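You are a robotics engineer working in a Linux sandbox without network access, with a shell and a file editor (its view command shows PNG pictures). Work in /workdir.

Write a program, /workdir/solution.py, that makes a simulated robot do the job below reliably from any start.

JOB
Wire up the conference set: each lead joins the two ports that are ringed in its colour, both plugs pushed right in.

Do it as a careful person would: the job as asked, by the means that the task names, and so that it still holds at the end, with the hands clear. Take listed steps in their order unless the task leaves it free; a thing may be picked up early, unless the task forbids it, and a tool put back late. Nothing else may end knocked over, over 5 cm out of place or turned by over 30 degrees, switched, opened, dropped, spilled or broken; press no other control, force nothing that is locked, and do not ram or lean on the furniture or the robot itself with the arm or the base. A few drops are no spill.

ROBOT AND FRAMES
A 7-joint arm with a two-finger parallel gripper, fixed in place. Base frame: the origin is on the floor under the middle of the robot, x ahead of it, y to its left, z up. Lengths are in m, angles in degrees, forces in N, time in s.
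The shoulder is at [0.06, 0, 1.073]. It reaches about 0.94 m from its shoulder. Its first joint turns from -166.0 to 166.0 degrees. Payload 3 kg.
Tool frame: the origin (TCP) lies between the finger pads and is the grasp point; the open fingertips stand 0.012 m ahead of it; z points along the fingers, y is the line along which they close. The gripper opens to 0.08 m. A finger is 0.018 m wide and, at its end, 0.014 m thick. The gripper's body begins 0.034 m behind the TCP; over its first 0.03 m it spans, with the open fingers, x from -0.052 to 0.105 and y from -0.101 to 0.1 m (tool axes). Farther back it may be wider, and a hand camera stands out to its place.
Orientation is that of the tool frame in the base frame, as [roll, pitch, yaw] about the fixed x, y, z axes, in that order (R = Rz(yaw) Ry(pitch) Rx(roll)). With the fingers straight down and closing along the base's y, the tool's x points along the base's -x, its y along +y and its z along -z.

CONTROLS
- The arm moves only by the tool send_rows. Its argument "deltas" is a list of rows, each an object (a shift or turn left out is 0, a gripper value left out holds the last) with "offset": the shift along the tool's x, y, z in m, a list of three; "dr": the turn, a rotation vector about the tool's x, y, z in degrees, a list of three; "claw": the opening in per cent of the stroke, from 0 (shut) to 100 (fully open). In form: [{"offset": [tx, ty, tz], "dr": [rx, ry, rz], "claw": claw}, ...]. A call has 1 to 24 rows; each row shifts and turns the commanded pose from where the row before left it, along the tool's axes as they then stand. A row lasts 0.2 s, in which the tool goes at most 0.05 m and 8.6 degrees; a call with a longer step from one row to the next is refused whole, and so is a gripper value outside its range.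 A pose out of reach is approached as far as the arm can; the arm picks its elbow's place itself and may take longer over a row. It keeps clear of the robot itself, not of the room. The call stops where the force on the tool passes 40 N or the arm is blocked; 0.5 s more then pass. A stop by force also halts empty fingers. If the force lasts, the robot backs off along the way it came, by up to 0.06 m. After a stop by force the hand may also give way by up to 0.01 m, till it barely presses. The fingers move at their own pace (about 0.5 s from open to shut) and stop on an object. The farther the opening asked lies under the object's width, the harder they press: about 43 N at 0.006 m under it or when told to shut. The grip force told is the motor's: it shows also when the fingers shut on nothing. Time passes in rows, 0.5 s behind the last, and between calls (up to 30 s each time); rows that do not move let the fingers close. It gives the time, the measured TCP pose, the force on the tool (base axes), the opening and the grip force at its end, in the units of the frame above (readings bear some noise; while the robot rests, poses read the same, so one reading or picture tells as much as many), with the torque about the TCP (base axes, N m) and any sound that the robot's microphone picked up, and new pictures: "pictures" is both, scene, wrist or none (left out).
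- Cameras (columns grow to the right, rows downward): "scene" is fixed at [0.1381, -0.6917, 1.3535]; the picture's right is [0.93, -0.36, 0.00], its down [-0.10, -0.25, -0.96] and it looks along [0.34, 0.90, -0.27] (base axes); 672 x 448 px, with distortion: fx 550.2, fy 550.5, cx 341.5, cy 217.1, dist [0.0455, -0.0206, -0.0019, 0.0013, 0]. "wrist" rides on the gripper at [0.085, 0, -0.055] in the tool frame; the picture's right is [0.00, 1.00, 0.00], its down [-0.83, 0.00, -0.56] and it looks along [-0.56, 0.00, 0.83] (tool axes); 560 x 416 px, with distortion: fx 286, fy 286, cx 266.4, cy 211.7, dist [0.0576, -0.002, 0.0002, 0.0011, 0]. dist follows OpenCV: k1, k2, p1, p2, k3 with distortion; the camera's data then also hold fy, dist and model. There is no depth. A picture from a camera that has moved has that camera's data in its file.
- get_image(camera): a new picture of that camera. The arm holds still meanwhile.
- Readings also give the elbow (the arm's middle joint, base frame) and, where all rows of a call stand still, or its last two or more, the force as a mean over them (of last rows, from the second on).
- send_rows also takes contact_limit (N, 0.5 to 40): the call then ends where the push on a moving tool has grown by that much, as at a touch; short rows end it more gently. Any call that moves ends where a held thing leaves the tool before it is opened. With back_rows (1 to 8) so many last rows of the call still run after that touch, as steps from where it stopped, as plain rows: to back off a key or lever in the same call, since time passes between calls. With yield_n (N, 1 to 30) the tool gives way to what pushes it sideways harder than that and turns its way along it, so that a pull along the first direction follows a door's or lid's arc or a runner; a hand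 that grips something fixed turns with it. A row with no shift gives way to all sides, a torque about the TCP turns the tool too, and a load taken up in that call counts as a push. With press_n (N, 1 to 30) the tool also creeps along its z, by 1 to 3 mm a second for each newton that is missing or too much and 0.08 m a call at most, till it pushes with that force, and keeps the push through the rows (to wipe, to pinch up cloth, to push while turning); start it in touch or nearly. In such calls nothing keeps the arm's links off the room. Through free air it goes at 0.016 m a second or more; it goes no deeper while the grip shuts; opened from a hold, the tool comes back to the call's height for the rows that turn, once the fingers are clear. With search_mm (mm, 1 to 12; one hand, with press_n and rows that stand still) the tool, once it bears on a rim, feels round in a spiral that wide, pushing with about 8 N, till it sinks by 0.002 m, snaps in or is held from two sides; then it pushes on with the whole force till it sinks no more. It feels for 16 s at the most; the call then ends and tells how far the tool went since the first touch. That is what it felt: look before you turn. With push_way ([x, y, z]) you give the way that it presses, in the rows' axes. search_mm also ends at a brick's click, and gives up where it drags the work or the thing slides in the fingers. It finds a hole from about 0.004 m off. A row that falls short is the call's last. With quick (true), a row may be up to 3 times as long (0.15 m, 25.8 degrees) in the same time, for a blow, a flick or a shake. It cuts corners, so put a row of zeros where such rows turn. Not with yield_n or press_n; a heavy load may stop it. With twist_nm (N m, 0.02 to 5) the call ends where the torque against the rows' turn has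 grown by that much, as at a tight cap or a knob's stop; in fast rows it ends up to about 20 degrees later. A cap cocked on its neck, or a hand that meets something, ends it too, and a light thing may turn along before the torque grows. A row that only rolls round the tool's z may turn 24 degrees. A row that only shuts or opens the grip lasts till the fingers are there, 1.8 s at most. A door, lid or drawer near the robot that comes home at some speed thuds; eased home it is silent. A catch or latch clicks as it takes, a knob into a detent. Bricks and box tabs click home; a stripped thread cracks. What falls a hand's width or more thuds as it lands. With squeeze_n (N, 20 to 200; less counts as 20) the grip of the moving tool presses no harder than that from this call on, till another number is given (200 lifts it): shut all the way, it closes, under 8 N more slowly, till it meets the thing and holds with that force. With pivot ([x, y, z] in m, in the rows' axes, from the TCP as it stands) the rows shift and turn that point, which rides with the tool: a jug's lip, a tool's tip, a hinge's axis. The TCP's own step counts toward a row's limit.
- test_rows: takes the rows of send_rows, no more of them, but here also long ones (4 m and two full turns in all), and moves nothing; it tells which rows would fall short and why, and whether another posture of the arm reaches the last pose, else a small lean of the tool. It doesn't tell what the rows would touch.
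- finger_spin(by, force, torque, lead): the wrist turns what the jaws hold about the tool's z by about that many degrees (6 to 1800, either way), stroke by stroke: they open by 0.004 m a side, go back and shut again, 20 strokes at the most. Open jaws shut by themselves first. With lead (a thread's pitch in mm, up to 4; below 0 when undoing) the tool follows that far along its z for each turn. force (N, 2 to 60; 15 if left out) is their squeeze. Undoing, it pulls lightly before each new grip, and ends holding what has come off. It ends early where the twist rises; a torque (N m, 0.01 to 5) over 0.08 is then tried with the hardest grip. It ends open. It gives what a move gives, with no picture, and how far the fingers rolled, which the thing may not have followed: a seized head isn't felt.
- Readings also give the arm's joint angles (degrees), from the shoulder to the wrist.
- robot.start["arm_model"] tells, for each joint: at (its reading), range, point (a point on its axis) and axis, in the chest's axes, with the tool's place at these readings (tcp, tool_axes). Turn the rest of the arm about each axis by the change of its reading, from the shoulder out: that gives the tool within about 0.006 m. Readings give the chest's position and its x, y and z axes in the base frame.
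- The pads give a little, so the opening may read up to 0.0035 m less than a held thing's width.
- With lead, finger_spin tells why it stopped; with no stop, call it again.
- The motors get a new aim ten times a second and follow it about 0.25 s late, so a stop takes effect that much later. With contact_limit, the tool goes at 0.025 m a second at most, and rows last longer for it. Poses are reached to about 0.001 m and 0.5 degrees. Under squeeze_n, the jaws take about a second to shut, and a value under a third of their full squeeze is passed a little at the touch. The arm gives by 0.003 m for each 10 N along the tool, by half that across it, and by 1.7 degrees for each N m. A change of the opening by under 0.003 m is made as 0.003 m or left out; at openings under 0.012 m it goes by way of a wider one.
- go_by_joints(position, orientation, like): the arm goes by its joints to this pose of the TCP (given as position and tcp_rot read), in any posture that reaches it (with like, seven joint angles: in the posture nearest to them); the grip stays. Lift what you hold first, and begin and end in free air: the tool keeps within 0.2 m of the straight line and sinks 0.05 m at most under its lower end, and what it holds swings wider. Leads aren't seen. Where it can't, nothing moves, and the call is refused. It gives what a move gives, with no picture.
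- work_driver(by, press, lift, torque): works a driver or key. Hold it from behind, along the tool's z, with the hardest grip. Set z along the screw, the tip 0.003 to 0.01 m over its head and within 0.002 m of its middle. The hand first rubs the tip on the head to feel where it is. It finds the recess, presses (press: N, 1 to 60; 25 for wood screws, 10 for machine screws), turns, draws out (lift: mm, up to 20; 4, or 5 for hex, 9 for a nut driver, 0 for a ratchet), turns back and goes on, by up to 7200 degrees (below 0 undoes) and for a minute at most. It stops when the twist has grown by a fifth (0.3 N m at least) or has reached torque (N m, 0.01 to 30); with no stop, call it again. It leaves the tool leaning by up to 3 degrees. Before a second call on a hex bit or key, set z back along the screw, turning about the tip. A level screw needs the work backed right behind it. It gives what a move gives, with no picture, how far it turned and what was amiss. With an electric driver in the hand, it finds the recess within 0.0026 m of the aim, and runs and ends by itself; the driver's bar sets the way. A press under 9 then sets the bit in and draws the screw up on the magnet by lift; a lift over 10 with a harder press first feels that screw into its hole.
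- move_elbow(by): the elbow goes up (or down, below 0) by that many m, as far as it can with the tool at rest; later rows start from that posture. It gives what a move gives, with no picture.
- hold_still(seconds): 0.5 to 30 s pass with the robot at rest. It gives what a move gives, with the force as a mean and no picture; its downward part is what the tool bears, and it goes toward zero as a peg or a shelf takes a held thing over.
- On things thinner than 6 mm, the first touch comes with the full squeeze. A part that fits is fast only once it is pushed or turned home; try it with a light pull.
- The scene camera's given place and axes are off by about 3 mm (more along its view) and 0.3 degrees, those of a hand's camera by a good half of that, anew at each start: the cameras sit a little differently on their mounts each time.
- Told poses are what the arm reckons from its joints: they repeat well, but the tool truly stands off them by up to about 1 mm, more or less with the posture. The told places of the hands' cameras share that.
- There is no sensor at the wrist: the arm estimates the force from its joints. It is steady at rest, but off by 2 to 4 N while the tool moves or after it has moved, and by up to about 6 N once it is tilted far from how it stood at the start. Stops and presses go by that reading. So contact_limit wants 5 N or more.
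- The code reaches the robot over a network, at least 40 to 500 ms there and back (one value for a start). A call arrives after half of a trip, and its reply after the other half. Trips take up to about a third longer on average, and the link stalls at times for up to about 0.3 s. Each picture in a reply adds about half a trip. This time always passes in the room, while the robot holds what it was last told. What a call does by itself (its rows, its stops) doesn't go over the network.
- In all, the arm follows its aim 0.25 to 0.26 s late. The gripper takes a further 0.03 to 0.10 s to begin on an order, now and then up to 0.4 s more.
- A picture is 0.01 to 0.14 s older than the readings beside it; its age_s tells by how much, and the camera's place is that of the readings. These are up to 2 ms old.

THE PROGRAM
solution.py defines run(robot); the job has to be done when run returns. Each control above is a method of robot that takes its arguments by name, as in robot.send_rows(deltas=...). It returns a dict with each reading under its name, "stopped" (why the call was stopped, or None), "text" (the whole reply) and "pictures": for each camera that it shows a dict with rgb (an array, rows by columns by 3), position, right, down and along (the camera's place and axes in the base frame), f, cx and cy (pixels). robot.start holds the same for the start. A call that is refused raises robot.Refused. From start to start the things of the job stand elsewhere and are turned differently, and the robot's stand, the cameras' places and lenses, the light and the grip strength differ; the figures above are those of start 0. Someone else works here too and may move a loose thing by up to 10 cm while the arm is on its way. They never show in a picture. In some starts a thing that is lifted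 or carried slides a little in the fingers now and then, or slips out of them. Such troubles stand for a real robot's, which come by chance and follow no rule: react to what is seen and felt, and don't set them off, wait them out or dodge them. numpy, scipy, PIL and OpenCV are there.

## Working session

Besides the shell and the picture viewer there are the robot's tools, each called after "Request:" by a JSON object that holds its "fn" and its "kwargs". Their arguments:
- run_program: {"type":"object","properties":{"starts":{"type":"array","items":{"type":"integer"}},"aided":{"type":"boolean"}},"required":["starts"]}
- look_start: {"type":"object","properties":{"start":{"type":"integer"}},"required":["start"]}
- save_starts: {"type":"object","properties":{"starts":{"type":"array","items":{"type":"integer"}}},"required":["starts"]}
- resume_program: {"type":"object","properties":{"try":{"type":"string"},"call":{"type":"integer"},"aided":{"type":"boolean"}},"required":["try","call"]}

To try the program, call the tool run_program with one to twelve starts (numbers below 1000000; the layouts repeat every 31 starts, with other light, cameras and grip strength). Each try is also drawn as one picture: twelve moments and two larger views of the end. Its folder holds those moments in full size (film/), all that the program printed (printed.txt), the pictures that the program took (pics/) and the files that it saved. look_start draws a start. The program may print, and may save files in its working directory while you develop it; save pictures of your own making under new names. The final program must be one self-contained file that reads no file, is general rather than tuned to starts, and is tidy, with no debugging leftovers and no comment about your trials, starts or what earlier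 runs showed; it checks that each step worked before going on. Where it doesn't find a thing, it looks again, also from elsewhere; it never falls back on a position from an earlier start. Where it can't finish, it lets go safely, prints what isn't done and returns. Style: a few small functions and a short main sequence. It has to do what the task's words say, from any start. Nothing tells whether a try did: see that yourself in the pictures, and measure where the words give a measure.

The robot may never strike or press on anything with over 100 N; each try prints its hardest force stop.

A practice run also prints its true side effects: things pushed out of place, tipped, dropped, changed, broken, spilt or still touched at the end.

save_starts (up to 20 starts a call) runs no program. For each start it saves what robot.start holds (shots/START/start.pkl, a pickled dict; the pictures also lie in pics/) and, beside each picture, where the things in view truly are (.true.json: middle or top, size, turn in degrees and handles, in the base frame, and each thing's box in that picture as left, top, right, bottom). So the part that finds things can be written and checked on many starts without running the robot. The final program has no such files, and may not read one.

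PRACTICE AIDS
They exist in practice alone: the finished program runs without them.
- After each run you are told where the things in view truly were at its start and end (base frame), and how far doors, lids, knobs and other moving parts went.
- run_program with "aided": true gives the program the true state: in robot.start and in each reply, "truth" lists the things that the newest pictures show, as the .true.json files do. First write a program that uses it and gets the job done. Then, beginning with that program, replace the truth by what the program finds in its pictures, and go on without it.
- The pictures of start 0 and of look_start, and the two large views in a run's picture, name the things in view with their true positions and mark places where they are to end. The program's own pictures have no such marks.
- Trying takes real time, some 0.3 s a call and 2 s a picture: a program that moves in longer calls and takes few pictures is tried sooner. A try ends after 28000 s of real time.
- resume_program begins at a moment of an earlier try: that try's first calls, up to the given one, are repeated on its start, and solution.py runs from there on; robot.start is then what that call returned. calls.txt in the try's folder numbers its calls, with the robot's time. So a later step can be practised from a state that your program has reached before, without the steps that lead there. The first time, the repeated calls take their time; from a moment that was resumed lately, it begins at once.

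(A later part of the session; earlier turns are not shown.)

```bash
cd /workdir; cat dev/p/d_act.py; cat dev/p/z_dbg.py
```

```text
# ---------------------------------------------------------------- planning

@dataclass
class Surroundings:
    """What stands round a plug, as balls: other plugs, seated plugs and cables."""
    plugs: np.ndarray
    seated: np.ndarray
    cables: np.ndarray


@dataclass
class Grasp:
    cost: float
    position: np.ndarray
    angles: np.ndarray
    opening: float
    held: Plug


@dataclass
class Nudge:
    """A stroke of the shut fingers: down at a place, then along the top."""
    cost: float
    position: np.ndarray
    tilt: float
    stroke: np.ndarray
    pressing: bool


def seated_plug(port):
    return Plug(port.colour, port.centre - PLUG_LENGTH / 2 * AHEAD, turned([0, port.angles[1], 0]))


def surroundings(patch, plug, ports):
    behind = plug.own(patch.cables[:, :3])
    own_cable = ((patch.cables[:, 4] == LABELS[plug.colour]) & (np.abs(behind[:, 0]) < 0.012)
                 & (-0.055 < behind[:, 1]) & (behind[:, 1] < 0.03))
    others = patch.cables[~own_cable, :4]
    thick = (others[:, 3] > 0.004) & (others[:, 2] < 0.016)
    return Surroundings(np.concatenate([others[thick]] + [other.balls() for other in patch.plugs if other is not plug]),
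                        np.concatenate([others[:0]] + [seated_plug(port).balls() for port in ports if port.filled]),
                        others[~thick])


def overlap(balls, position, rotation, low, high):
    """How deep the deepest ball reaches into a box given in the tool's axes; below 0 if none does."""
    if not len(balls):
        return -1.0
    points = (balls[:, :3] - position) @ rotation
    beyond = np.maximum(low - points, points - high)
    return (balls[:, 3] - norm(np.maximum(beyond, 0)) - np.minimum(beyond.max(1), 0)).max()


def hand_is_clear(position, rotation, around):
    corners = position + HAND_CORNERS @ rotation.T
    solids = np.r_[around.plugs, around.seated]
    return (corners[:, 1].max() < -0.003 and corners[:, 2].min() > 0.008
            and all(overlap(solids, position, rotation, *box) < 0 for box in HAND_BOXES))


def grasp_pose(plug, tilt, hold, heel, roll):
    """The tool's pose that holds the plug that far behind its front, with the fingers' heel that high on it."""
    rise = heel - PLUG_HEIGHT / 2 - (attitude([tilt, 0, 0]) @ FINGER_HEEL)[2]
    offset = np.array([0, PLUG_LENGTH / 2 - hold - rise * np.tan(np.radians(tilt)), rise])
    axes = plug.axes @ turned([0, roll, 0])
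    level = attitude([tilt, 0, 0])
    return plug.centre + axes @ offset, axes @ level, Plug(plug.colour, -offset @ level, level.T)


def plan_grasp(hand, plug, port, around, cable_weight=1.0):
    """The grasp that best keeps other leads out from under and between the fingers, or None."""
    best = None
    wall_side = -np.sign(plug.axes[1, 0])
    holds = [port.hold] if port.hold > 0.02 else [port.hold, port.hold - 0.005, port.hold + 0.005]
    tilts = sorted({port.angles[0], max(port.angles[0], 22)})
    for tilt, hold, heel, roll in itertools.product(tilts, holds, (0.0015, 0.003, 0.0045), (0, 4, 8)):
        position, rotation, held = grasp_pose(plug, tilt, hold, heel, wall_side * roll)
        angles = angles_of(rotation @ FACING)
        base = 0.04 * (tilt - tilts[0]) + 40 * abs(hold - port.hold) + 60 * heel + 0.04 * roll
        if (best and base > best.cost) or not hand.reaches(position, angles) or not hand_is_clear(position, rotation, around):
            continue
        for play in (0.006, 0.004, 0.0025):
            inner = plug.kind.width / 2 + play
            gap = np.array([[-0.009, -inner, -0.06], [0.009, inner, 0.012]])
            fingers = gap + FINGER_THICKNESS * np.array([[0, -1, 0], [0, 1, 0]])
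            lowest = min((position + rotation @ [0.009, side, 0.012])[2] for side in fingers[:, 1])
            blocked = overlap(np.r_[around.plugs, around.seated], position, rotation, *fingers)
            if lowest < 0.001 or blocked > 0:
                continue
            cost = (base + 100 * (0.006 - play) + 400 * max(0, blocked + 0.003) + cable_weight * (
                1000 * np.clip(overlap(around.cables, position, rotation, *gap) + 0.0005, 0, 0.004)
                + 150 * np.clip(overlap(around.cables, position, rotation, *fingers), 0, 0.008)))
            if not best or cost < best.cost:
                best = Grasp(cost, position, angles, 2 * inner, held)
    return best


def plan_hook(hand, patch, plug, around):
    """Where the heel of the shut fingers can come down behind the plug, or else behind its cable."""
    body = plug.balls()
    cable = patch.cables[(patch.cables[:, 4] == LABELS[plug.colour]) & (patch.cables[:, 2] < 0.012), :4]
    lead = np.r_[body, cable[plug.own(cable[:, :3])[:, 1] < -0.02]]
    best = None
    for anchor in [plug.centre + along * plug.axes[:, 1] for along in np.arange(0.008, -0.03, -0.004)] + list(lead[len(body)::4, :3]):
        beside = lead[(np.abs(lead[:, 0] - anchor[0]) < 0.016) & (np.abs(lead[:, 1] - anchor[1]) < 0.035)]
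        along = plug.own(anchor)[1]
        on_body = along > -0.024
        for play, tilt in itertools.product((0.005, 0.0015), (20, 30)):
            heel = np.array([anchor[0], (beside[:, 1] + beside[:, 3]).max() + play, 0.005 if on_body else 0.0003])
            rotation = attitude([tilt, 0, 0])
            position = heel - rotation @ FINGER_HEEL
            fingers = np.array([[-0.009, -0.015, -0.06], [0.009, 0.015, 0.012]])
            if (heel[1] > (-0.041 if tilt == 20 else -0.026) or not hand.reaches(position, [tilt, 0, 0])
                    or overlap(np.r_[around.plugs, around.seated], position, rotation, *fingers) > 0):
                continue
            foreign = around.cables[np.isin(around.cables[:, 0] + around.cables[:, 1], lead[:, 0] + lead[:, 1], invert=True)]
            cost = (25 * norm(anchor - plug.centre + 0.006 * plug.axes[:, 1]) + 60 * (0.005 - play) + 0.02 * (tilt - 20)
                    + (0 if on_body else 1.5) + 150 * np.clip(overlap(foreign, position, rotation, *fingers), 0, 0.008))
            if not best or cost < best.cost:
                best = Nudge(cost, position, tilt, (anchor[1] - heel[1]) * AHEAD + (plug.kind.width / 2 + 0.002) * on_body * AHEAD, False)
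    return best


def plan_drag(hand, plug, around):
    """Where the flat of the shut fingers can press on the plug alone."""
    best = None
    for dx, dy in itertools.product((0, -0.007, 0.007, -0.014, 0.014), (0, -0.004, 0.004)):
        position = plug.centre + [dx, dy, PLUG_HEIGHT / 2 + FINGER_HEEL[2]]
        rotation = attitude([0, 0, 0])
        fingers = np.array([[-0.009, -0.015, -0.06], [0.009, 0.015, 0.0135]])
        if (hand.reaches(position, [0, 0, 0]) and hand_is_clear(position, rotation, around)
                and overlap(around.plugs, position, rotation, *fingers) < 0):
            cost = 0.8 + 20 * abs(dx) + 50 * abs(dy) + 300 * np.clip(overlap(around.cables, position, rotation, *fingers), 0, 0.005)
            if not best or cost < best.cost:
                best = Nudge(cost, position, 0, np.zeros(3), True)
    return best


def plan_nudge(hand, patch, plug, port, around):
    """The hook or drag that brings the plug to where it can be grasped, or None."""
    means = [nudge for nudge in (plan_hook(hand, patch, plug, around), plan_drag(hand, plug, around)) if nudge]
    rows = {plug.centre[1], -0.122, -0.137, -0.152, -0.167} if means else []
    best = None
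    for dx, y in itertools.product(np.arange(-0.06, 0.061, 0.015), rows):
        shift = np.array([dx, y - plug.centre[1], 0])
        ways = [nudge for nudge in means if nudge.pressing or abs(dx) < -0.6 * shift[1]]
        if not ways or norm(shift) < 0.012:
            continue
        way = min(ways, key=lambda nudge: nudge.cost)
        cost = way.cost + 8 * abs(shift[1]) + 16 * abs(dx) + 15 * max(0, -shift @ plug.axes[:, 1])
        if best and cost > best.cost:
            continue
        reach = np.array([plug.kind.width / 2 + 0.002, PLUG_LENGTH / 2 + plug.kind.tip, 0.01])
        shoved = max(overlap(around.plugs, plug.centre + part * shift, plug.axes, -reach, reach) for part in np.linspace(0.2, 1, 7))
        grasp = plan_grasp(hand, plug.moved(shift), port, around, 0.2)
        cost += 250 * np.clip(shoved, 0, 0.012) + (grasp.cost if grasp else 6)
        if not best or cost < best.cost:
            best = Nudge(cost, way.position, way.tilt, way.stroke + shift * (1.1 if way.pressing else 1), way.pressing)
    return best


# ---------------------------------------------------------------- handling

def make_nudge(hand, nudge):
    angles = [nudge.tilt, 0, 0]
    hand.travel(nudge.position + 0.07 * UP, angles, opening=0)
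    hand.follow([(nudge.position + 0.015 * UP, angles)], 0.02, contact_limit=12)
    hand.settle(nudge.position + 0.015 * UP, angles)
    hand.follow([(nudge.position, angles)], 0.002, contact_limit=7)
    if hand.position[2] < nudge.position[2] + 0.005:
        hand.shift(nudge.stroke, 0.006, **({'press_n': 6} if nudge.pressing else {'contact_limit': 15}))
    hand.shift(0.04 * UP - (0 if nudge.pressing else 0.006) * nudge.stroke / norm(nudge.stroke))


def holds_plug(hand, colour):
    return -0.0035 < hand.reply['opening'] - KINDS[colour].width < 0.001


def pick_up(hand, plug, grasp):
    """Takes the plug; tells whether it alone is in the fingers."""
    along = attitude(grasp.angles)[:, 2]
    hand.travel(grasp.position + 0.07 * UP - 0.02 * along, grasp.angles, opening=grasp.opening)
    if np.abs(hand.angles - grasp.angles).max() > 4:
        return False
    seen = fit_plug([hand.look()], plug, [0.003, 0.003, 0.0002, 0.3, 3])
    if seen.match < 0.7 or norm(seen.centre - plug.centre) > 0.004:
        return False
    position = grasp.position + (seen.centre - plug.centre) * [0.5, 0.5, 0]
    hand.follow([(position - 0.02 * along, grasp.angles)], 0.02)
    hand.settle(position - 0.02 * along, grasp.angles)
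    hand.follow([(position, grasp.angles)], 0.003, contact_limit=8)
    if norm(hand.position - position) < 0.003:
        hand.grip(0)
        if holds_plug(hand, plug.colour):
            hand.shift(0.055 * UP, 0.015)
            if holds_plug(hand, plug.colour):
                return True
        hand.grip(grasp.opening)
    hand.shift(0.05 * UP)
    return False


def pose_at_port(held, port, offset):
    """The tool's pose that lines the held plug up with the port, its tip at that offset from the mouth."""
    rotation = seated_plug(port).axes @ held.axes.T
    return port.centre + offset - held.kind.tip * AHEAD - rotation @ held.front, angles_of(rotation @ FACING)


def measure_held(hand, held):
    """Sees how the plug sits in the fingers; None if it isn't there as it should be."""
    position, rotation = hand.position, hand.rotation
    guess = Plug(held.colour, position + rotation @ held.centre, rotation @ held.axes)
    seen = fit_plug([hand.look()], guess, [0.001, 0.001, 0.002, 5, 0.2])
    if seen.match < 0.8 or not holds_plug(hand, held.colour):
        return None
    return Plug(held.colour, (seen.centre - position) @ rotation, rotation.T @ seen.axes)


def push_in(hand, held, port):
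    """Enters the port, feeling for it if the tip meets the rim, and pushes; tells whether the plug snapped home."""
    def depth():
        return (hand.position + hand.rotation @ held.front - port.centre)[1] + held.kind.tip

    hand.sounds = ''
    hand.shift(0.008 * AHEAD, 0.0007, contact_limit=7)
    if depth() < 0.003:
        hand.send([{}] * 3, press_n=12, search_mm=5, push_way=hand.rotation[1].tolist())
    if depth() > 0.003:
        hand.shift((held.kind.tip - depth() + 0.007) * AHEAD, 0.001, contact_limit=24)
    return 'snap' in hand.sounds


def insert(hand, held, port):
    """Carries the held plug to the port and plugs it in; tells whether it is home."""
    aside = 0.032 * np.sign(hand.shoulder[0] - port.centre[0])
    hand.travel(*pose_at_port(held, port, np.array([aside, -0.025, 0.025])), 0.08, 0.02)
    for _ in range(3):
        held = measure_held(hand, held)
        if held is None:
            return False
        start = pose_at_port(held, port, -0.003 * AHEAD)
        hand.follow([pose_at_port(held, port, np.array([0, -0.008, 0.025])), pose_at_port(held, port, -0.008 * AHEAD), start], 0.008)
        hand.settle(*start)
        if push_in(hand, held, port):
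            hand.shift(-0.001 * AHEAD)
            hand.grip(held.kind.width + 0.012)
            hand.shift(np.array([0, -0.015, 0.05]))
            return True
        hand.shift(-(held.kind.tip + 0.012) * AHEAD, 0.004)
        hand.follow([pose_at_port(held, port, np.array([0, -0.025, 0.025])), pose_at_port(held, port, np.array([aside, -0.025, 0.025]))], 0.015)
    return False


def put_down(hand, grasp):
    """Lays whatever the fingers hold back where it was taken."""
    if hand.reply['opening'] > 0.002:
        hand.travel(grasp.position + 0.03 * UP, grasp.angles, 0.08, 0.02)
        hand.follow([(grasp.position + 0.003 * UP, grasp.angles)], 0.003, contact_limit=7)
    hand.grip(grasp.opening)
    hand.shift(0.05 * UP)


# ---------------------------------------------------------------- the job

def spot_plugs(view):
    """Rough places of the loose plugs in one view, as (colour, x)."""
    spots = []
    thickness = view.thickness()
    rows, columns = np.nonzero(thickness[:FREE_ROWS] > 0.008)
    points = view.on_plane(view.rays(np.c_[columns, rows]), 2, PLUG_HEIGHT / 2) if len(rows) else np.zeros((0, 3))
    radii = thickness[rows, columns] * view.depth(points)
    for i in np.argsort(-radii):
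        if 0.005 < radii[i] < 0.016 and -0.215 < points[i, 1] < 0.02:
            colour = list(KINDS)[view.labels[rows[i], columns[i]] - 1]
            if all(other != colour or abs(x - points[i, 0]) > 0.04 for other, x in spots):
                spots.append((colour, points[i, 0]))
    return spots


class Job:
    def __init__(self, hand, ports):
        self.hand, self.ports, self.spots = hand, ports, []

    def glance(self, x):
        view = self.hand.glance(x)
        fresh = [spot for spot in spot_plugs(view) if abs(spot[1] - x) < 0.2]
        self.spots = fresh + [(colour, old) for colour, old in self.spots if abs(old - x) > 0.13
                              and all(colour != other or abs(old - new) > 0.05 for other, new in fresh)]
        return view

    def mate(self, port):
        return next(other for other in self.ports if other.colour == port.colour and other is not port)

    def locate(self, port):
        """Finds the loose plug that belongs to the port's side of its lead; gives it with its patch."""
        mate = self.mate(port)
        side = np.sign(port.centre[0] - mate.centre[0])
        xs = [other.centre[0] for other in self.ports]
        stations = sorted(np.arange(min(xs) - 0.2, max(xs) + 0.15, 0.19), key=lambda x: abs(x - port.centre[0]))
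        for _ in range(10):
            known = [x for colour, x in self.spots if colour == port.colour]
            if len(known) < (1 if mate.filled else 2) and stations:
                self.glance(stations.pop(0))
            elif known:
                x = max(known, key=lambda x: side * x)
                view = self.glance(x)
                if any(colour == port.colour and abs(new - x) < 0.05 for colour, new in self.spots):
                    patch = Patch(self.hand, x, view)
                    own = [plug for plug in patch.plugs if plug.colour == port.colour]
                    if own:
                        return min(own, key=lambda plug: abs(plug.centre[0] - x)), patch
                    self.spots = [spot for spot in self.spots if spot[0] != port.colour or abs(spot[1] - x) > 0.05]
        return None, None

    def connect(self, port, daring):
        """Tries to fill one port, bringing its plug within the hand's reach first if need be."""
        for _ in range(5):
            plug, patch = self.locate(port)
            if plug is None:
                return
            around = surroundings(patch, plug, self.ports)
            grasp = plan_grasp(self.hand, plug, port, around)
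            if grasp is None or grasp.cost > daring:
                nudge = plan_nudge(self.hand, patch, plug, port, around)
                if nudge is None or nudge.cost > 3 + daring:
                    return
                make_nudge(self.hand, nudge)
            elif pick_up(self.hand, plug, grasp):
                port.filled = insert(self.hand, grasp.held, port)
                self.spots = [spot for spot in self.spots if spot[0] != port.colour]
                if port.filled:
                    return
                put_down(self.hand, grasp)


ORDER = [('yellow', True), ('purple', False), ('purple', True), ('red', True), ('green', True),
         ('blue', False), ('blue', True), ('yellow', False), ('red', False), ('green', False)]


def run(robot):
    hand = Hand(robot)
    ports = measure_ports(hand) if find_row(hand) else []
    if len(ports) < 2 * len(KINDS):
        print(f'Not done: only {len(ports)} ringed ports were found, so no lead is plugged in.')
        return
    ports.sort(key=lambda port: ORDER.index((port.colour, port.on_hub)))
    job = Job(hand, ports)
    for daring in (2.5, 4, 8):
        for port in ports:
            if not port.filled:
                job.connect(port, daring)
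    hand.travel(np.array([hand.position[0], -0.2, 0.2]), [10, 0, 0])
    for port in ports:
        if not port.filled:
            print(f'Not done: {port} has no plug.')


# ======== development logging
import time as _t, pickle as _pk
_L=open('log.txt','w');_N=[0];_H=[None]
def _log(*a): print(*a,file=_L,flush=True)
def _m(p): return '('+' '.join('%.1f'%(x*1e3) for x in p)+')'
def _a(p): return '['+' '.join('%.1f'%x for x in p)+']'
class _Rob:
    def __init__(s,r): s._r=r;s.n=0;s.truth=None
    def __getattr__(s,k):
        f=getattr(s._r,k)
        if k in('start','Refused'): return f
        def g(**kw):
            r=f(**kw);s.n+=1
            if r.get('truth') is not None: s.truth=r['truth']
            if k=='send_rows':
                o={a:b for a,b in kw.items() if a not in('deltas','push_way')};h=_H[0]
                if h and(o or r['stopped'] or r.get('heard')):
                    p=(np.array(r['position'])-h.origin)@h.axes
                    _log('     #%d'%s.n,o,_m(p),'F',_a(np.array(r['force'])@h.axes),'op %.1f'%(r['opening']*1e3),r.get('heard',''),(r['stopped'] or '')[:110],r.get('the tool went since the first touch',''))
            return r
        return g
def _true(colour,c):
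    h=_H[0];best=None
    for q in (h.robot.truth or []):
        if q['name']==colour+' plug':
            yw=q['yaw']-angles_of(h.axes)[2];pt=90-q['tilt'];a=turned([pt,0,yw])[:,1]
            ce=(np.array(q['centre'])-h.origin)@h.axes+a*(0.005-KINDS[colour].tip/2)
            if best is None or norm(ce-c)<norm(best[0]-c): best=(ce,pt,(yw+180)%360-180)
    return '' if best is None else 'TRUE-est %s pitch %d yaw %.0f'%(_m(best[0]-c),best[1],best[2])
_COL={1:(0,0,255),2:(0,200,200),3:(0,200,0),4:(255,80,0),5:(255,0,200)}
_S={}
def _draw(tag,pos,rot,half,stroke=None):
    patch,plug=_S['patch'],_S['plug'];x=plug.centre[0];K=1400
    px=lambda p:((np.atleast_2d(p)[:,:2]-[x-.13,0.02])*[K,-K]).astype(np.int32)
    im=np.full((int(.235*K),int(.26*K),3),255,np.uint8);cv2.line(im,(0,28),(999,28),(0,0,0),1)
    for b in patch.cables:
        c=_COL[int(b[4])];cv2.circle(im,tuple(map(int,px(b)[0])),max(1,int(b[3]*K)),c if b[2]<0.004 else tuple(int(a*.55) for a in c) if b[2]<0.012 else tuple(int(a*.35+160) for a in c),-1)
    for p in patch.plugs:
        for i,sh in enumerate(p.shapes()): cv2.fillConvexPoly(im,cv2.convexHull(px(sh)),_COL[LABELS[p.colour]] if i<2 else (150,150,150))
    if pos is not None:
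        for sg in(-1,1):
            q=pos+np.array([[a,sg*b,0.012] for a in(-.009,.009) for b in(half,half+.014)])@rot.T
            cv2.polylines(im,[cv2.convexHull(px(q))],True,(0,0,0),1)
        if stroke is not None: cv2.arrowedLine(im,tuple(map(int,px(pos)[0])),tuple(map(int,px(pos+stroke)[0])),(0,0,0),1)
    cv2.putText(im,'%d #%d %s %s'%(_N[0],_H[0].robot.n,plug.colour,tag),(3,16),0,0.5,(0,0,0),1)
    cv2.rectangle(im,(0,0),im.shape[1::-1],(0,0,0),1)
    cv2.imwrite('plan_%03d.png'%_N[0],im);_N[0]+=1
def _wrap(owner,name,after=None,before=None):
    f=owner[name] if isinstance(owner,dict) else getattr(owner,name)
    def g(*a,**k):
        if before: before(*a,**k)
        r=f(*a,**k)
        if after: after(r,*a,**k)
        return r
    owner.__setitem__(name,g) if isinstance(owner,dict) else setattr(owner,name,g)
_G=globals()
_wrap(Hand,'__init__',lambda r,h,rb:_H.__setitem__(0,h))
def _ports(r,h):
    _log('frame',h.origin.round(4),_a(angles_of(h.axes)),'mount',_m(h.mount[:3]),_a(np.degrees(h.mount[3:])),'#',h.robot.n)
    _log(' '.join('%s%s%s'%(p.colour[0],_m(p.centre),_a(p.angles[:2])) for p in sorted(r,key=lambda p:p.centre[0])))
    _pk.dump(dict(origin=h.origin,axes=h.axes,mount=h.mount,ports=[vars(p) for p in r]),open('frame.pkl','wb'))
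_wrap(_G,'measure_ports',_ports)
_wrap(Job,'connect',lambda r,j,p,*a:_log('== result',p,p.filled),lambda j,p,*a:_log('== connect',p,a,'#%d t%.0f'%(j.hand.robot.n,j.hand.reply['clock'])))
def _loc(r,j,p):
    plug,patch=r
    if plug is None: _log('  NOT FOUND',[(c[0],round(x,2)) for c,x in j.spots]);return
    _S.update(plug=plug,patch=patch);_log('  found #%d'%j.hand.robot.n,_m(plug.centre),_a(angles_of(plug.axes)),_true(plug.colour,plug.centre))
_wrap(Job,'locate',_loc)
def _pg(r,h,plug,port,ar,*w):
    if not w: _log('  grasp',r and 'cost %.2f open %.0f at %s %s'%(r.cost,r.opening*1e3,_m(r.position),_a(r.angles)))
_wrap(_G,'plan_grasp',_pg)
def _pn(r,*a):
    _log('  nudge',r and 'cost %.2f %s tilt %d at %s by %s'%(r.cost,'drag' if r.pressing else 'hook',r.tilt,_m(r.position),_m(r.stroke)),'plan',_N[0])
    _draw('nudge %.1f'%r.cost,r.position,attitude([r.tilt,0,0]),0,r.stroke) if r else _draw('stuck',None,None,0)
_wrap(_G,'plan_nudge',_pn)
_wrap(_G,'pick_up',lambda r,h,p,g:_log('  pick_up',r,'op %.1f'%(h.reply['opening']*1e3),'plan',_N[0]-1),lambda h,p,g:_draw('grasp %.1f'%g.cost,g.position,attitude(g.angles),g.opening/2))
def _fp(r,views,guess,slack):
    if len(views)==1: _log('    fit #%d'%_H[0].robot.n,'d',_m(guess.own(r.centre)),_a(angles_of(guess.axes.T@r.axes)),'match %.2f'%r.match,'pitch %.1f'%angles_of(r.axes)[0],_true(r.colour,r.centre))
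_wrap(_G,'fit_plug',_fp)
def _pi(r,h,held,port): _log('  push_in',r,'tip',_m(h.position+h.rotation@held.front-port.centre+held.kind.tip*AHEAD),h.sounds)
_wrap(_G,'push_in',_pi,lambda h,held,port:_log('  start tip',_m(h.position+h.rotation@held.front-port.centre+held.kind.tip*AHEAD),_a(angles_of(h.rotation@held.axes))))
_run=run
def run(robot):
    import traceback
    t=_t.time()
    try: _run(_Rob(robot))
    except Exception:
        _log(traceback.format_exc());raise
    _log('END calls',_H[0].robot.n,'real %.0f'%(_t.time()-t))
```

View /workdir/start0/pics/000_scene.png

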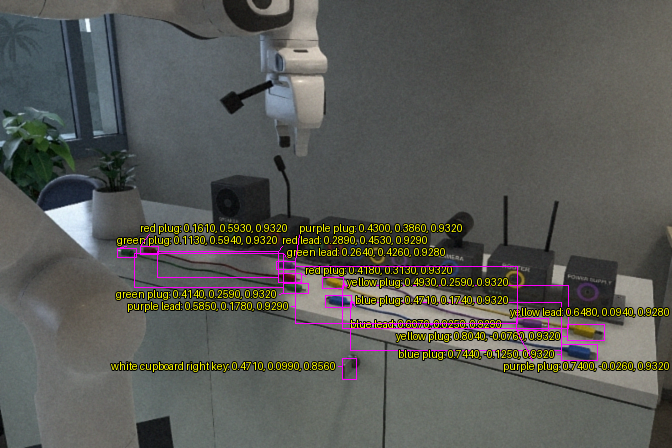

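```bash
cd /workdir; head -150 runs/010_start0/log.txt | cut -c1-220; cat dev/t7.py; cat dev/tile.py
```

```text
frame [0.5956 0.2629 0.9286] [0.0 0.0 -48.5] mount (-0.1 -1.8 4.5) [-0.1 0.0 0.3] # 34
g(-384.5 0.3 47.9)[27.0 0.0] r(-258.9 -0.1 48.1)[10.0 0.0] g(-149.9 -0.1 47.8)[10.0 0.0] r(-101.7 0.1 48.1)[10.0 0.0] b(-53.9 -0.1 48.1)[10.0 0.0] y(-5.7 -0.1 48.1)[10.0 0.0] p(42.4 -0.2 48.0)[10.0 0.0] b(146.2 -0.1 48.0
== connect the yellow port of the hub (2.5,) #34 t38
  found #48 (-62.6 -78.6 6.5) [0.0 0.0 73.5] TRUE-est (-1.0 -1.2 -3.1) pitch 0 yaw 76
  grasp None
  nudge cost 0.67 hook tilt 20 at (-54.9 -57.9 19.4) by (0.0 -50.5 0.0) plan 0
     #50 {'contact_limit': 12} (-55.0 -57.8 35.1) F [0.8 0.9 -0.6] op 0.0   
     #54 {'contact_limit': 7} (-54.8 -57.8 19.6) F [0.8 2.1 -1.3] op 0.0   
     #55 {'contact_limit': 15} (-54.8 -108.6 19.7) F [-0.2 1.6 -2.0] op 0.0   
  found #62 (-63.3 -126.1 6.5) [0.0 0.0 99.7] TRUE-est (-1.5 -1.3 -3.1) pitch 0 yaw 101
  grasp cost 0.09 open 31 at (-58.9 -125.3 14.9) [10.0 0.0 99.7]
    fit #64 d (-0.5 0.8 -0.1) [-0.0 0.0 0.5] match 0.92 pitch -0.0 TRUE-est (-0.9 -0.7 -3.0) pitch 0 yaw 101
     #67 {'contact_limit': 8} (-58.9 -125.8 15.4) F [-0.9 0.4 0.0] op 31.0   
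  pick_up True op 18.0 plan 1
    fit #71 d (1.3 4.6 -2.4) [1.8 0.0 0.1] match 0.95 pitch 1.8 TRUE-est (-0.8 -2.7 -0.6) pitch 0 yaw -0
  start tip (0.6 -3.5 0.2) [0.1 0.0 -0.0]
     #76 {'contact_limit': 7} (-6.7 -31.8 58.6) F [-0.1 -1.2 -1.6] op 18.0   
     #77 {'contact_limit': 24} (-6.8 -22.4 58.2) F [-1.4 -18.2 0.7] op 18.0 snap  
  push_in True tip (0.2 14.4 -1.1) snap
== result the yellow port of the hub True
== connect the purple port of its device (2.5,) #80 t110
  found #86 (312.8 -81.4 6.5) [0.0 0.0 -78.5] TRUE-est (-0.7 -1.7 -3.1) pitch 0 yaw -79
  grasp None
  nudge cost 0.65 hook tilt 20 at (308.9 -63.1 19.4) by (0.0 -46.8 0.0) plan 2
     #88 {'contact_limit': 12} (309.5 -63.0 34.0) F [1.5 -0.1 -1.4] op 0.0   
     #92 {'contact_limit': 7} (309.1 -63.3 18.0) F [1.3 1.0 -2.0] op 0.0   
     #93 {'contact_limit': 15} (308.5 -110.2 18.3) F [1.1 2.1 -1.5] op 0.0   
  found #100 (312.2 -124.0 6.5) [0.0 0.0 -87.6] TRUE-est (-0.3 -1.6 -3.1) pitch 0 yaw -87
  grasp cost 0.27 open 25 at (307.5 -124.2 16.4) [10.0 -0.0 -87.6]
    fit #102 d (1.2 -0.2 -0.0) [0.0 0.0 -0.2] match 0.92 pitch 0.0 TRUE-est (-0.2 -0.4 -3.0) pitch 0 yaw -87
     #107 {'contact_limit': 8} (307.9 -125.1 16.1) F [0.0 0.5 0.2] op 25.0   
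  pick_up True op 12.1 plan 3
    fit #111 d (1.0 2.5 -2.4) [9.8 0.0 -0.1] match 0.91 pitch 9.9 TRUE-est (-0.0 -4.3 0.2) pitch -2 yaw -0
  start tip (0.5 -2.8 0.6) [-0.1 0.3 -0.2]
     #116 {'contact_limit': 7} (385.3 -25.3 61.7) F [-1.1 -0.1 0.1] op 12.1   
     #117 {'contact_limit': 24} (385.4 -22.0 62.0) F [-2.4 -4.7 0.9] op 12.1  stopped in row 13: the force on the tool changed by as much as was asked; the commanded pose now lies on the r 
  push_in False tip (-0.2 8.0 0.3) 
    fit #120 d (0.1 0.8 -1.7) [5.5 0.0 -0.0] match 0.90 pitch 5.3 TRUE-est (-0.6 -5.4 2.2) pitch 8 yaw -0
  start tip (-0.3 -2.5 -1.0) [-0.3 0.1 -0.2]
     #125 {'contact_limit': 7} (385.0 -24.6 64.6) F [0.2 0.7 -0.2] op 12.1   
     #126 {'contact_limit': 24} (385.2 -21.6 64.0) F [-0.1 -3.3 0.0] op 12.1  stopped in row 11: the force on the tool changed by as much as was asked; the commanded pose now lies on the r 
  push_in False tip (-0.2 7.8 0.3) 
    fit #129 d (0.1 -0.3 -0.7) [2.8 0.0 -0.2] match 0.91 pitch 2.8 TRUE-est (-0.1 -4.9 2.9) pitch 13 yaw -0
  start tip (-0.9 -3.8 -0.9) [-0.2 -0.1 -0.1]
     #134 {'contact_limit': 7} (384.6 -24.3 64.2) F [0.2 -0.8 -1.3] op 12.1   
     #135 {'contact_limit': 24} (382.8 -22.6 64.1) F [4.3 -9.2 3.7] op 12.1   
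  push_in False tip (-2.2 5.7 -0.6) 
     #139 {'contact_limit': 7} (307.9 -123.4 20.3) F [0.5 0.2 -0.3] op 12.1   
  found #153 (321.2 -126.8 6.5) [0.0 0.0 -37.4] TRUE-est (-0.6 -1.1 -2.1) pitch 0 yaw -37
  grasp cost 0.27 open 25 at (318.1 -130.8 17.9) [10.0 0.0 -37.4]
    fit #155 d (0.3 -0.8 -0.0) [0.1 0.0 0.3] match 0.94 pitch 0.1 TRUE-est (-0.4 -0.2 -2.1) pitch 0 yaw -37
     #160 {'contact_limit': 8} (317.9 -130.9 17.3) F [0.3 0.8 -1.6] op 25.0   
  pick_up True op 12.1 plan 4
    fit #164 d (1.1 2.7 -2.2) [10.9 0.0 -0.1] match 0.91 pitch 10.8 TRUE-est (-0.8 -4.1 0.1) pitch -3 yaw -0
  start tip (0.4 -3.0 0.0) [0.2 -0.0 -0.1]
     #166 {'contact_limit': 7} (385.1 -25.0 63.3) F [-2.9 -0.6 0.5] op 11.7   
     #167 {'contact_limit': 24} (385.5 -21.4 63.0) F [-4.1 -5.4 0.5] op 11.7  stopped in row 12: the force on the tool changed by as much as was asked; the commanded pose now lies on the r 
  push_in False tip (-0.1 8.6 -0.1) 
    fit #170 d (-0.1 0.8 -2.3) [6.1 0.0 -0.1] match 0.91 pitch 6.0 TRUE-est (-0.5 -6.0 2.4) pitch 7 yaw 1
  start tip (-0.4 -3.1 0.0) [0.1 0.1 0.2]
     #172 {'contact_limit': 7} (385.1 -23.6 65.7) F [-0.6 1.6 0.9] op 11.7  stopped in row 12: the force on the tool changed by as much as was asked; the commanded pose now lies on the r 
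     #173 {'contact_limit': 24} (385.0 -21.7 65.5) F [-0.6 -2.4 1.0] op 11.7   
  push_in False tip (-0.5 7.3 -0.3) 
    fit #176 d (0.3 0.1 -0.4) [3.9 0.0 -0.2] match 0.92 pitch 3.7 TRUE-est (-0.6 -5.7 2.8) pitch 13 yaw -0
  start tip (-2.2 -4.1 -0.5) [-0.1 -0.5 0.2]
     #181 {'contact_limit': 7} (380.2 -27.5 65.3) F [0.7 1.1 0.4] op 11.7   
     #182 {'press_n': 12, 'search_mm': 5} (379.5 -26.6 64.5) F [1.1 0.9 0.2] op 11.7   
  push_in False tip (-5.6 1.4 -1.9) 
     #186 {'contact_limit': 7} (318.2 -130.8 21.7) F [0.9 1.5 1.2] op 11.7   
  found #200 (323.5 -129.1 6.5) [0.0 0.0 -25.1] TRUE-est (-0.7 -0.8 -2.1) pitch 2 yaw -25
  grasp cost 0.27 open 25 at (321.5 -133.4 16.4) [10.0 0.0 -25.1]
    fit #202 d (0.4 -0.7 -0.0) [0.0 0.0 -0.0] match 0.94 pitch 0.0 TRUE-est (-0.8 0.1 -2.1) pitch 2 yaw -25
     #207 {'contact_limit': 8} (321.7 -133.8 16.9) F [1.0 0.8 -1.2] op 24.7   
  pick_up True op 12.1 plan 5
    fit #211 d (1.0 2.5 -2.6) [8.0 0.0 -0.1] match 0.88 pitch 7.8 TRUE-est (0.1 -3.9 0.0) pitch 2 yaw -0
  start tip (-0.1 -2.6 0.2) [-0.3 0.1 0.0]
     #216 {'contact_limit': 7} (385.1 -26.7 62.8) F [0.0 0.0 -0.6] op 12.1  stopped in row 11: the force on the tool changed by as much as was asked; the commanded pose now lies on the r 
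     #217 {'contact_limit': 24} (385.6 -23.9 62.9) F [-1.9 -2.0 0.0] op 12.1  stopped in row 14: the force on the tool changed by as much as was asked; the commanded pose now lies on the r 
  push_in False tip (0.0 6.5 1.2) 
    fit #220 d (-0.3 1.1 -2.1) [7.7 0.0 0.0] match 0.86 pitch 7.5 TRUE-est (0.1 -4.5 2.7) pitch 10 yaw 1
  start tip (-0.2 -3.1 0.2) [0.0 0.3 -0.0]
     #224 {'contact_limit': 7} (385.2 -24.5 66.0) F [-1.6 -0.7 1.1] op 12.1  stopped in row 12: the force on the tool changed by as much as was asked; the commanded pose now lies on the r 
     #225 {'contact_limit': 24} (385.5 -21.8 66.1) F [-3.4 -5.0 1.0] op 12.1  stopped in row 11: the force on the tool changed by as much as was asked; the commanded pose now lies on the r 
  push_in False tip (-0.4 7.5 1.6) 
    fit #228 d (0.2 -0.3 -0.7) [3.8 0.0 -0.2] match 0.88 pitch 3.6 TRUE-est (-0.8 -3.4 3.6) pitch 18 yaw -0
  start tip (-0.3 -3.2 0.3) [-0.1 0.0 0.1]
     #233 {'contact_limit': 7} (382.6 -26.0 66.3) F [-0.3 -0.1 2.2] op 12.1   
     #234 {'press_n': 12, 'search_mm': 5} (381.5 -25.2 64.7) F [-0.6 0.5 0.2] op 12.1   
  push_in False tip (-4.0 2.9 -0.5) 
     #238 {'contact_limit': 7} (321.8 -132.5 19.5) F [-0.3 -0.8 -0.9] op 12.1   
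  found #252 (325.7 -130.2 6.5) [0.0 0.0 -20.6] TRUE-est (-0.7 -1.7 -2.1) pitch 2 yaw -20
  grasp cost 0.42 open 25 at (324.2 -134.4 14.9) [10.0 0.0 -20.6]
    fit #254 d (0.2 -0.1 -0.0) [0.1 0.0 -0.2] match 0.94 pitch 0.1 TRUE-est (-0.8 -1.5 -2.1) pitch 2 yaw -20
     #259 {'contact_limit': 8} (325.5 -134.5 15.8) F [-0.3 -0.1 0.8] op 24.8   
  pick_up True op 12.1 plan 6
    fit #263 d (0.9 2.2 -2.7) [7.0 0.0 -0.2] match 0.90 pitch 7.1 TRUE-est (-0.4 -3.4 0.0) pitch 1 yaw -0
  start tip (-0.2 -3.6 0.4) [-0.3 -0.2 -0.0]
     #268 {'contact_limit': 7} (385.2 -25.4 60.9) F [-0.3 -1.7 0.1] op 12.1   
     #269 {'contact_limit': 24} (385.4 -22.8 61.0) F [-0.0 -3.2 -1.0] op 12.1  stopped in row 13: the force on the tool changed by as much as was asked; the commanded pose now lies on the r 
  push_in False tip (-0.3 7.4 0.8) 
    fit #272 d (0.3 1.0 -2.0) [7.0 0.0 -0.0] match 0.88 pitch 6.6 TRUE-est (-0.7 -4.4 1.8) pitch 8 yaw -0
  start tip (-0.4 -3.0 0.7) [0.4 -0.0 -0.3]
     #277 {'contact_limit': 7} (385.1 -24.9 63.9) F [-0.6 1.1 1.4] op 12.1  stopped in row 12: the force on the tool changed by as much as was asked; the commanded pose now lies on the r 
     #278 {'contact_limit': 24} (385.4 -22.3 63.8) F [-1.9 -2.3 2.9] op 12.1  stopped in row 11: the force on the tool changed by as much as was asked; the commanded pose now lies on the r 
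  push_in False tip (0.0 7.2 1.2) 
    fit #281 d (0.2 0.1 -0.4) [3.6 0.0 -0.1] match 0.89 pitch 3.6 TRUE-est (-0.4 -3.9 3.3) pitch 15 yaw -0
  start tip (0.7 -3.7 0.1) [-0.0 -0.6 0.0]
     #286 {'contact_limit': 7} (385.5 -23.1 63.0) F [0.6 0.4 -0.8] op 12.1   
     #287 {'contact_limit': 24} (384.9 -21.0 64.9) F [-0.1 -11.7 3.2] op 12.1   
  push_in False tip (0.0 7.8 1.7) 
     #291 {'contact_limit': 7} (324.6 -134.7 18.1) F [1.6 0.9 -1.6] op 12.1   
== result the purple port of its device False
== connect the purple port of the hub (2.5,) #293 t455
  found #303 (-50.1 -56.4 6.5) [0.0 0.0 68.2] TRUE-est (-1.4 -1.6 -3.1) pitch 0 yaw 69
  grasp None
  nudge cost 1.27 hook tilt 20 at (-42.6 -38.1 19.4) by (-15.0 -89.0 0.0) plan 7
     #305 {'contact_limit': 12} (-42.5 -38.9 33.8) F [-0.4 0.2 -0.9] op 0.0   
     #309 {'contact_limit': 7} (-42.4 -37.7 20.1) F [-0.4 -0.2 -1.7] op 0.0   
     #310 {'contact_limit': 15} (-56.9 -126.0 20.3) F [1.2 1.1 -0.1] op 0.0   
  found #317 (-75.5 -139.2 6.5) [0.0 0.0 101.1] TRUE-est (-0.6 -1.2 -3.1) pitch 0 yaw 102
  grasp cost 0.09 open 25 at (-71.1 -138.3 14.9) [10.0 0.0 101.1]
    fit #319 d (-0.3 0.0 -0.1) [-0.0 0.0 1.0] match 0.92 pitch -0.0 TRUE-est (-0.7 -0.8 -3.0) pitch 0 yaw 102
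     #324 {'contact_limit': 8} (-71.3 -138.7 15.5) F [0.4 0.2 0.1] op 25.0   
  pick_up True op 12.1 plan 8
    fit #328 d (1.4 3.9 -3.6) [9.3 -0.0 0.2] match 0.89 pitch 9.3 TRUE-est (-0.6 -3.1 -0.1) pitch 0 yaw 1
  start tip (0.1 -3.2 0.2) [0.1 0.1 0.0]
     #331 {'contact_limit': 7} (41.2 -28.6 61.9) F [0.2 -0.4 -1.8] op 12.1  stopped in row 11: the force on the tool changed by as much as was asked; the commanded pose now lies on the r 
     #332 {'press_n': 12, 'search_mm': 5} (40.4 -25.4 62.7) F [-4.4 -10.6 0.9] op 12.1   [0.0005, 0.0013, 0.0011]
     #333 {'contact_limit': 24} (40.9 -24.5 63.0) F [-1.7 -5.1 0.0] op 12.1  stopped in row 9: the force on the tool changed by as much as was asked; the commanded pose now lies on the ro 
  push_in False tip (0.2 6.4 1.0) 
    fit #336 d (-0.2 1.5 -2.1) [7.8 0.0 0.1] match 0.88 pitch 7.8 TRUE-est (-0.5 -4.1 2.9) pitch 9 yaw -0
  start tip (-1.0 -2.9 0.4) [0.2 -0.2 -0.0]
     #341 {'contact_limit': 7} (40.8 -26.3 65.4) F [2.1 -0.2 1.4] op 12.1  stopped in row 12: the force on the tool changed by as much as was asked; the commanded pose now lies on the r 
     #342 {'contact_limit': 24} (40.7 -23.5 65.2) F [2.2 -3.1 3.1] op 12.1  stopped in row 13: the force on the tool changed by as much as was asked; the commanded pose now lies on the r 
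  push_in False tip (-0.3 7.3 0.9) 
    fit #345 d (-0.0 1.7 -1.8) [8.2 0.0 0.1] match 0.87 pitch 8.3 TRUE-est (-0.3 -4.3 4.9) pitch 14 yaw -0
  start tip (0.2 -2.8 0.1) [0.0 -0.1 0.0]
     #349 {'contact_limit': 7} (41.4 -25.1 67.1) F [0.8 -0.9 -0.9] op 12.1   
     #350 {'contact_limit': 24} (41.0 -22.2 67.8) F [-1.6 -6.5 1.8] op 12.1  stopped in row 12: the force on the tool changed by as much as was asked; the commanded pose now lies on the r 
  push_in False tip (-0.1 7.6 0.8) 
     #354 {'contact_limit': 7} (-71.0 -138.0 18.5) F [-0.5 0.0 -0.3] op 12.1   
  found #366 (-78.3 -137.4 6.5) [0.0 0.0 95.0] TRUE-est (-1.5 -1.0 -1.1) pitch 5 yaw 96
  grasp cost 0.09 open 25 at (-73.8 -137.0 14.9) [10.0 0.0 95.0]
    fit #368 d (-0.5 1.5 -0.0) [-0.0 0.0 0.4] match 0.91 pitch -0.0 TRUE-est (-0.1 -0.5 -1.0) pitch 5 yaw 96
     #373 {'contact_limit': 8} (-74.4 -137.0 15.3) F [0.0 0.4 -1.0] op 25.0   
  pick_up True op 12.1 plan 9
    fit #377 d (1.2 2.7 -2.8) [7.8 0.0 0.3] match 0.86 pitch 7.8 TRUE-est (-0.8 -1.7 1.0) pitch 4 yaw 1
  start tip (0.2 -3.0 0.2) [-0.1 0.1 -0.2]
     #379 {'contact_limit': 7} (41.1 -29.0 60.8) F [0.3 -0.1 -1.5] op 12.1  stopped in row 8: the force on the tool changed by as much as was asked; the commanded pose now lies on the ro 
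     #380 {'press_n': 12, 'search_mm': 5} (40.9 -25.2 62.5) F [0.3 -8.0 -1.5] op 12.1   [0.0011, 0.0009, 0.0014]
import sys,pickle,glob,json
exec(''.join(open('/workdir/dev/p/'+f).read() for f in('a_core.py','b_ports.py','c_leads.py','d_act.py')))
from cam import loadpic
d=pickle.load(open('../runs/010_start0/frame.pkl','rb'))
s,c=np.sin(np.radians(34)),np.cos(np.radians(34))
CA=np.array([[0,1,0],[-c,0,-s],[-s,0,c]])
mount=d['mount'].copy();mount[:3]+=0.0026*np.array([0,-.72,.69])
print(mount*1e3)
T=[];U=[]
for n,col,tilt,hold,heel in(('086','yellow',10,.018,.0015),('194','purple',10,.018,.003),('642','red',10,.018,.0015),('844','green',10,.018,.0015),('1120','blue',10,.018,.0015),('1496','green',27,.025,.0015)):
    p=loadpic(f'../runs/010_start0/pics/{n}_wrist.png');v=View(p).place(d['origin'],d['axes'],mount)
    A=v.told_axes@d['axes'];R=A.T@CA;tcp=(v.told_origin-d['origin'])@d['axes']-R@CAMERA_PLACE
    held=grasp_pose(Plug(col,np.zeros(3),np.eye(3)),tilt,hold,heel+0.0026,0)[2]
    g=Plug(col,tcp+R@held.centre,R@held.axes)
    r=fit_plug([v],g,[0.001,0.001,0.002,5,0.2])
    print(n,col,(g.own(r.centre)*1e3).round(1),angles_of(g.axes.T@r.axes).round(1),r.match.round(2))
    x0,y0=220,255;K=4
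    im=cv2.resize((255*(p['rgb'][y0:y0+125,x0:x0+85,::-1]/255.)**.6).astype(np.uint8),None,fx=K,fy=K,interpolation=cv2.INTER_CUBIC)
    m=cv2.resize(((v.labels==LABELS[col])[y0:y0+125,x0:x0+85]*200).astype(np.uint8),None,fx=K,fy=K,interpolation=cv2.INTER_NEAREST);m=cv2.cvtColor(m,8)
    for q,cc in((g,(0,255,0)),(r,(0,0,255))):
        for sh in q.shapes()[:2]:
            h=cv2.convexHull(((v.project(sh)-[x0,y0]+.5)*K).astype(np.int32));cv2.polylines(m,[h],True,cc)
            if cc[1]:cv2.polylines(im,[h],True,cc)
    T.append(im);U.append(m)
cv2.imwrite('../viz/a.png',cv2.resize(np.vstack([np.hstack(T),np.hstack(U)]),None,fx=.75,fy=.75,interpolation=cv2.INTER_AREA))
import sys,cv2,numpy as np
# tile.py out cols scale [crop x0,y0,x1,y1 | -] files...
out,cols,sc,crop=sys.argv[1],int(sys.argv[2]),float(sys.argv[3]),sys.argv[4]
ims=[]
for f in sys.argv[5:]:
    a=cv2.imread(f)
    if crop!='-':
        x0,y0,x1,y1=map(int,crop.split(','));a=a[y0:y1,x0:x1]
    a=cv2.resize(a,None,fx=sc,fy=sc,interpolation=cv2.INTER_CUBIC if sc>1 else cv2.INTER_AREA)
    cv2.putText(a,f.split('/')[-1][:-4],(3,14),0,0.5,(0,255,255),1)
    ims.append(a)
h=max(a.shape[0] for a in ims);w=max(a.shape[1] for a in ims)
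ims=[cv2.copyMakeBorder(a,0,h-a.shape[0],0,w-a.shape[1],0) for a in ims]
while len(ims)%cols: ims.append(ims[0]*0)
cv2.imwrite(out,np.vstack([np.hstack(ims[i:i+cols]) for i in range(0,len(ims),cols)]))
```

```bash
cd /workdir/dev; ls ../runs/010_start0/pics | head -60 | tr '\n' ' '; python3 tile.py ../viz/b.png 3 1 - ../runs/010_start0/pics/086_wrist.png ../runs/010_start0/pics/194_wrist.png ../runs/010_start0/pics/1496_wrist.png; python3 t7.py
```

```text
000_scene.json 000_scene.png 000_wrist.json 000_wrist.png 002_wrist.json 002_wrist.png 004_wrist.json 004_wrist.png 007_wrist.json 007_wrist.png 009_wrist.json 009_wrist.png 012_wrist.json 012_wrist.png 014_wrist.json 014_wrist.png 016_wrist.json 016_wrist.png 019_wrist.json 019_wrist.png 021_wrist.json 021_wrist.png 023_wrist.json 023_wrist.png 025_wrist.json 025_wrist.png 028_wrist.json 028_wrist.png 030_wrist.json 030_wrist.png 032_wrist.json 032_wrist.png 035_wrist.json 035_wrist.png 037_wrist.json 037_wrist.png 040_wrist.json 040_wrist.png 042_wrist.json 042_wrist.png 044_wrist.json 044_wrist.png 047_wrist.json 047_wrist.png 049_wrist.json 049_wrist.png 052_wrist.json 052_wrist.png 054_wrist.json 054_wrist.png 056_wrist.json 056_wrist.png 069_wrist.json 069_wrist.png 071_wrist.json 071_wrist.png 074_wrist.json 074_wrist.png 077_wrist.json 077_wrist.png [-0.07495484 -3.63943486  6.33766367 -1.08216825  0.75874336  6.06001847]
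086 yellow [ 0.7  4.1 -3.1] [1.7 0.  0.1] 0.96
194 purple [ 0.6  2.3 -4.4] [ 5.3  0.  -0.1] 0.93
642 red [ 0.5  1.1 -3.3] [ 3.2  0.  -0.1] 0.92
844 green [ 0.6  2.5 -4.6] [ 4.4  0.  -0.1] 0.92
1120 blue [ 0.7  3.  -2.9] [ 2.2  0.  -0. ] 0.95
1496 green [ 0.7  2.6 -2.8] [ 1.3  0.  -0. ] 0.89
```

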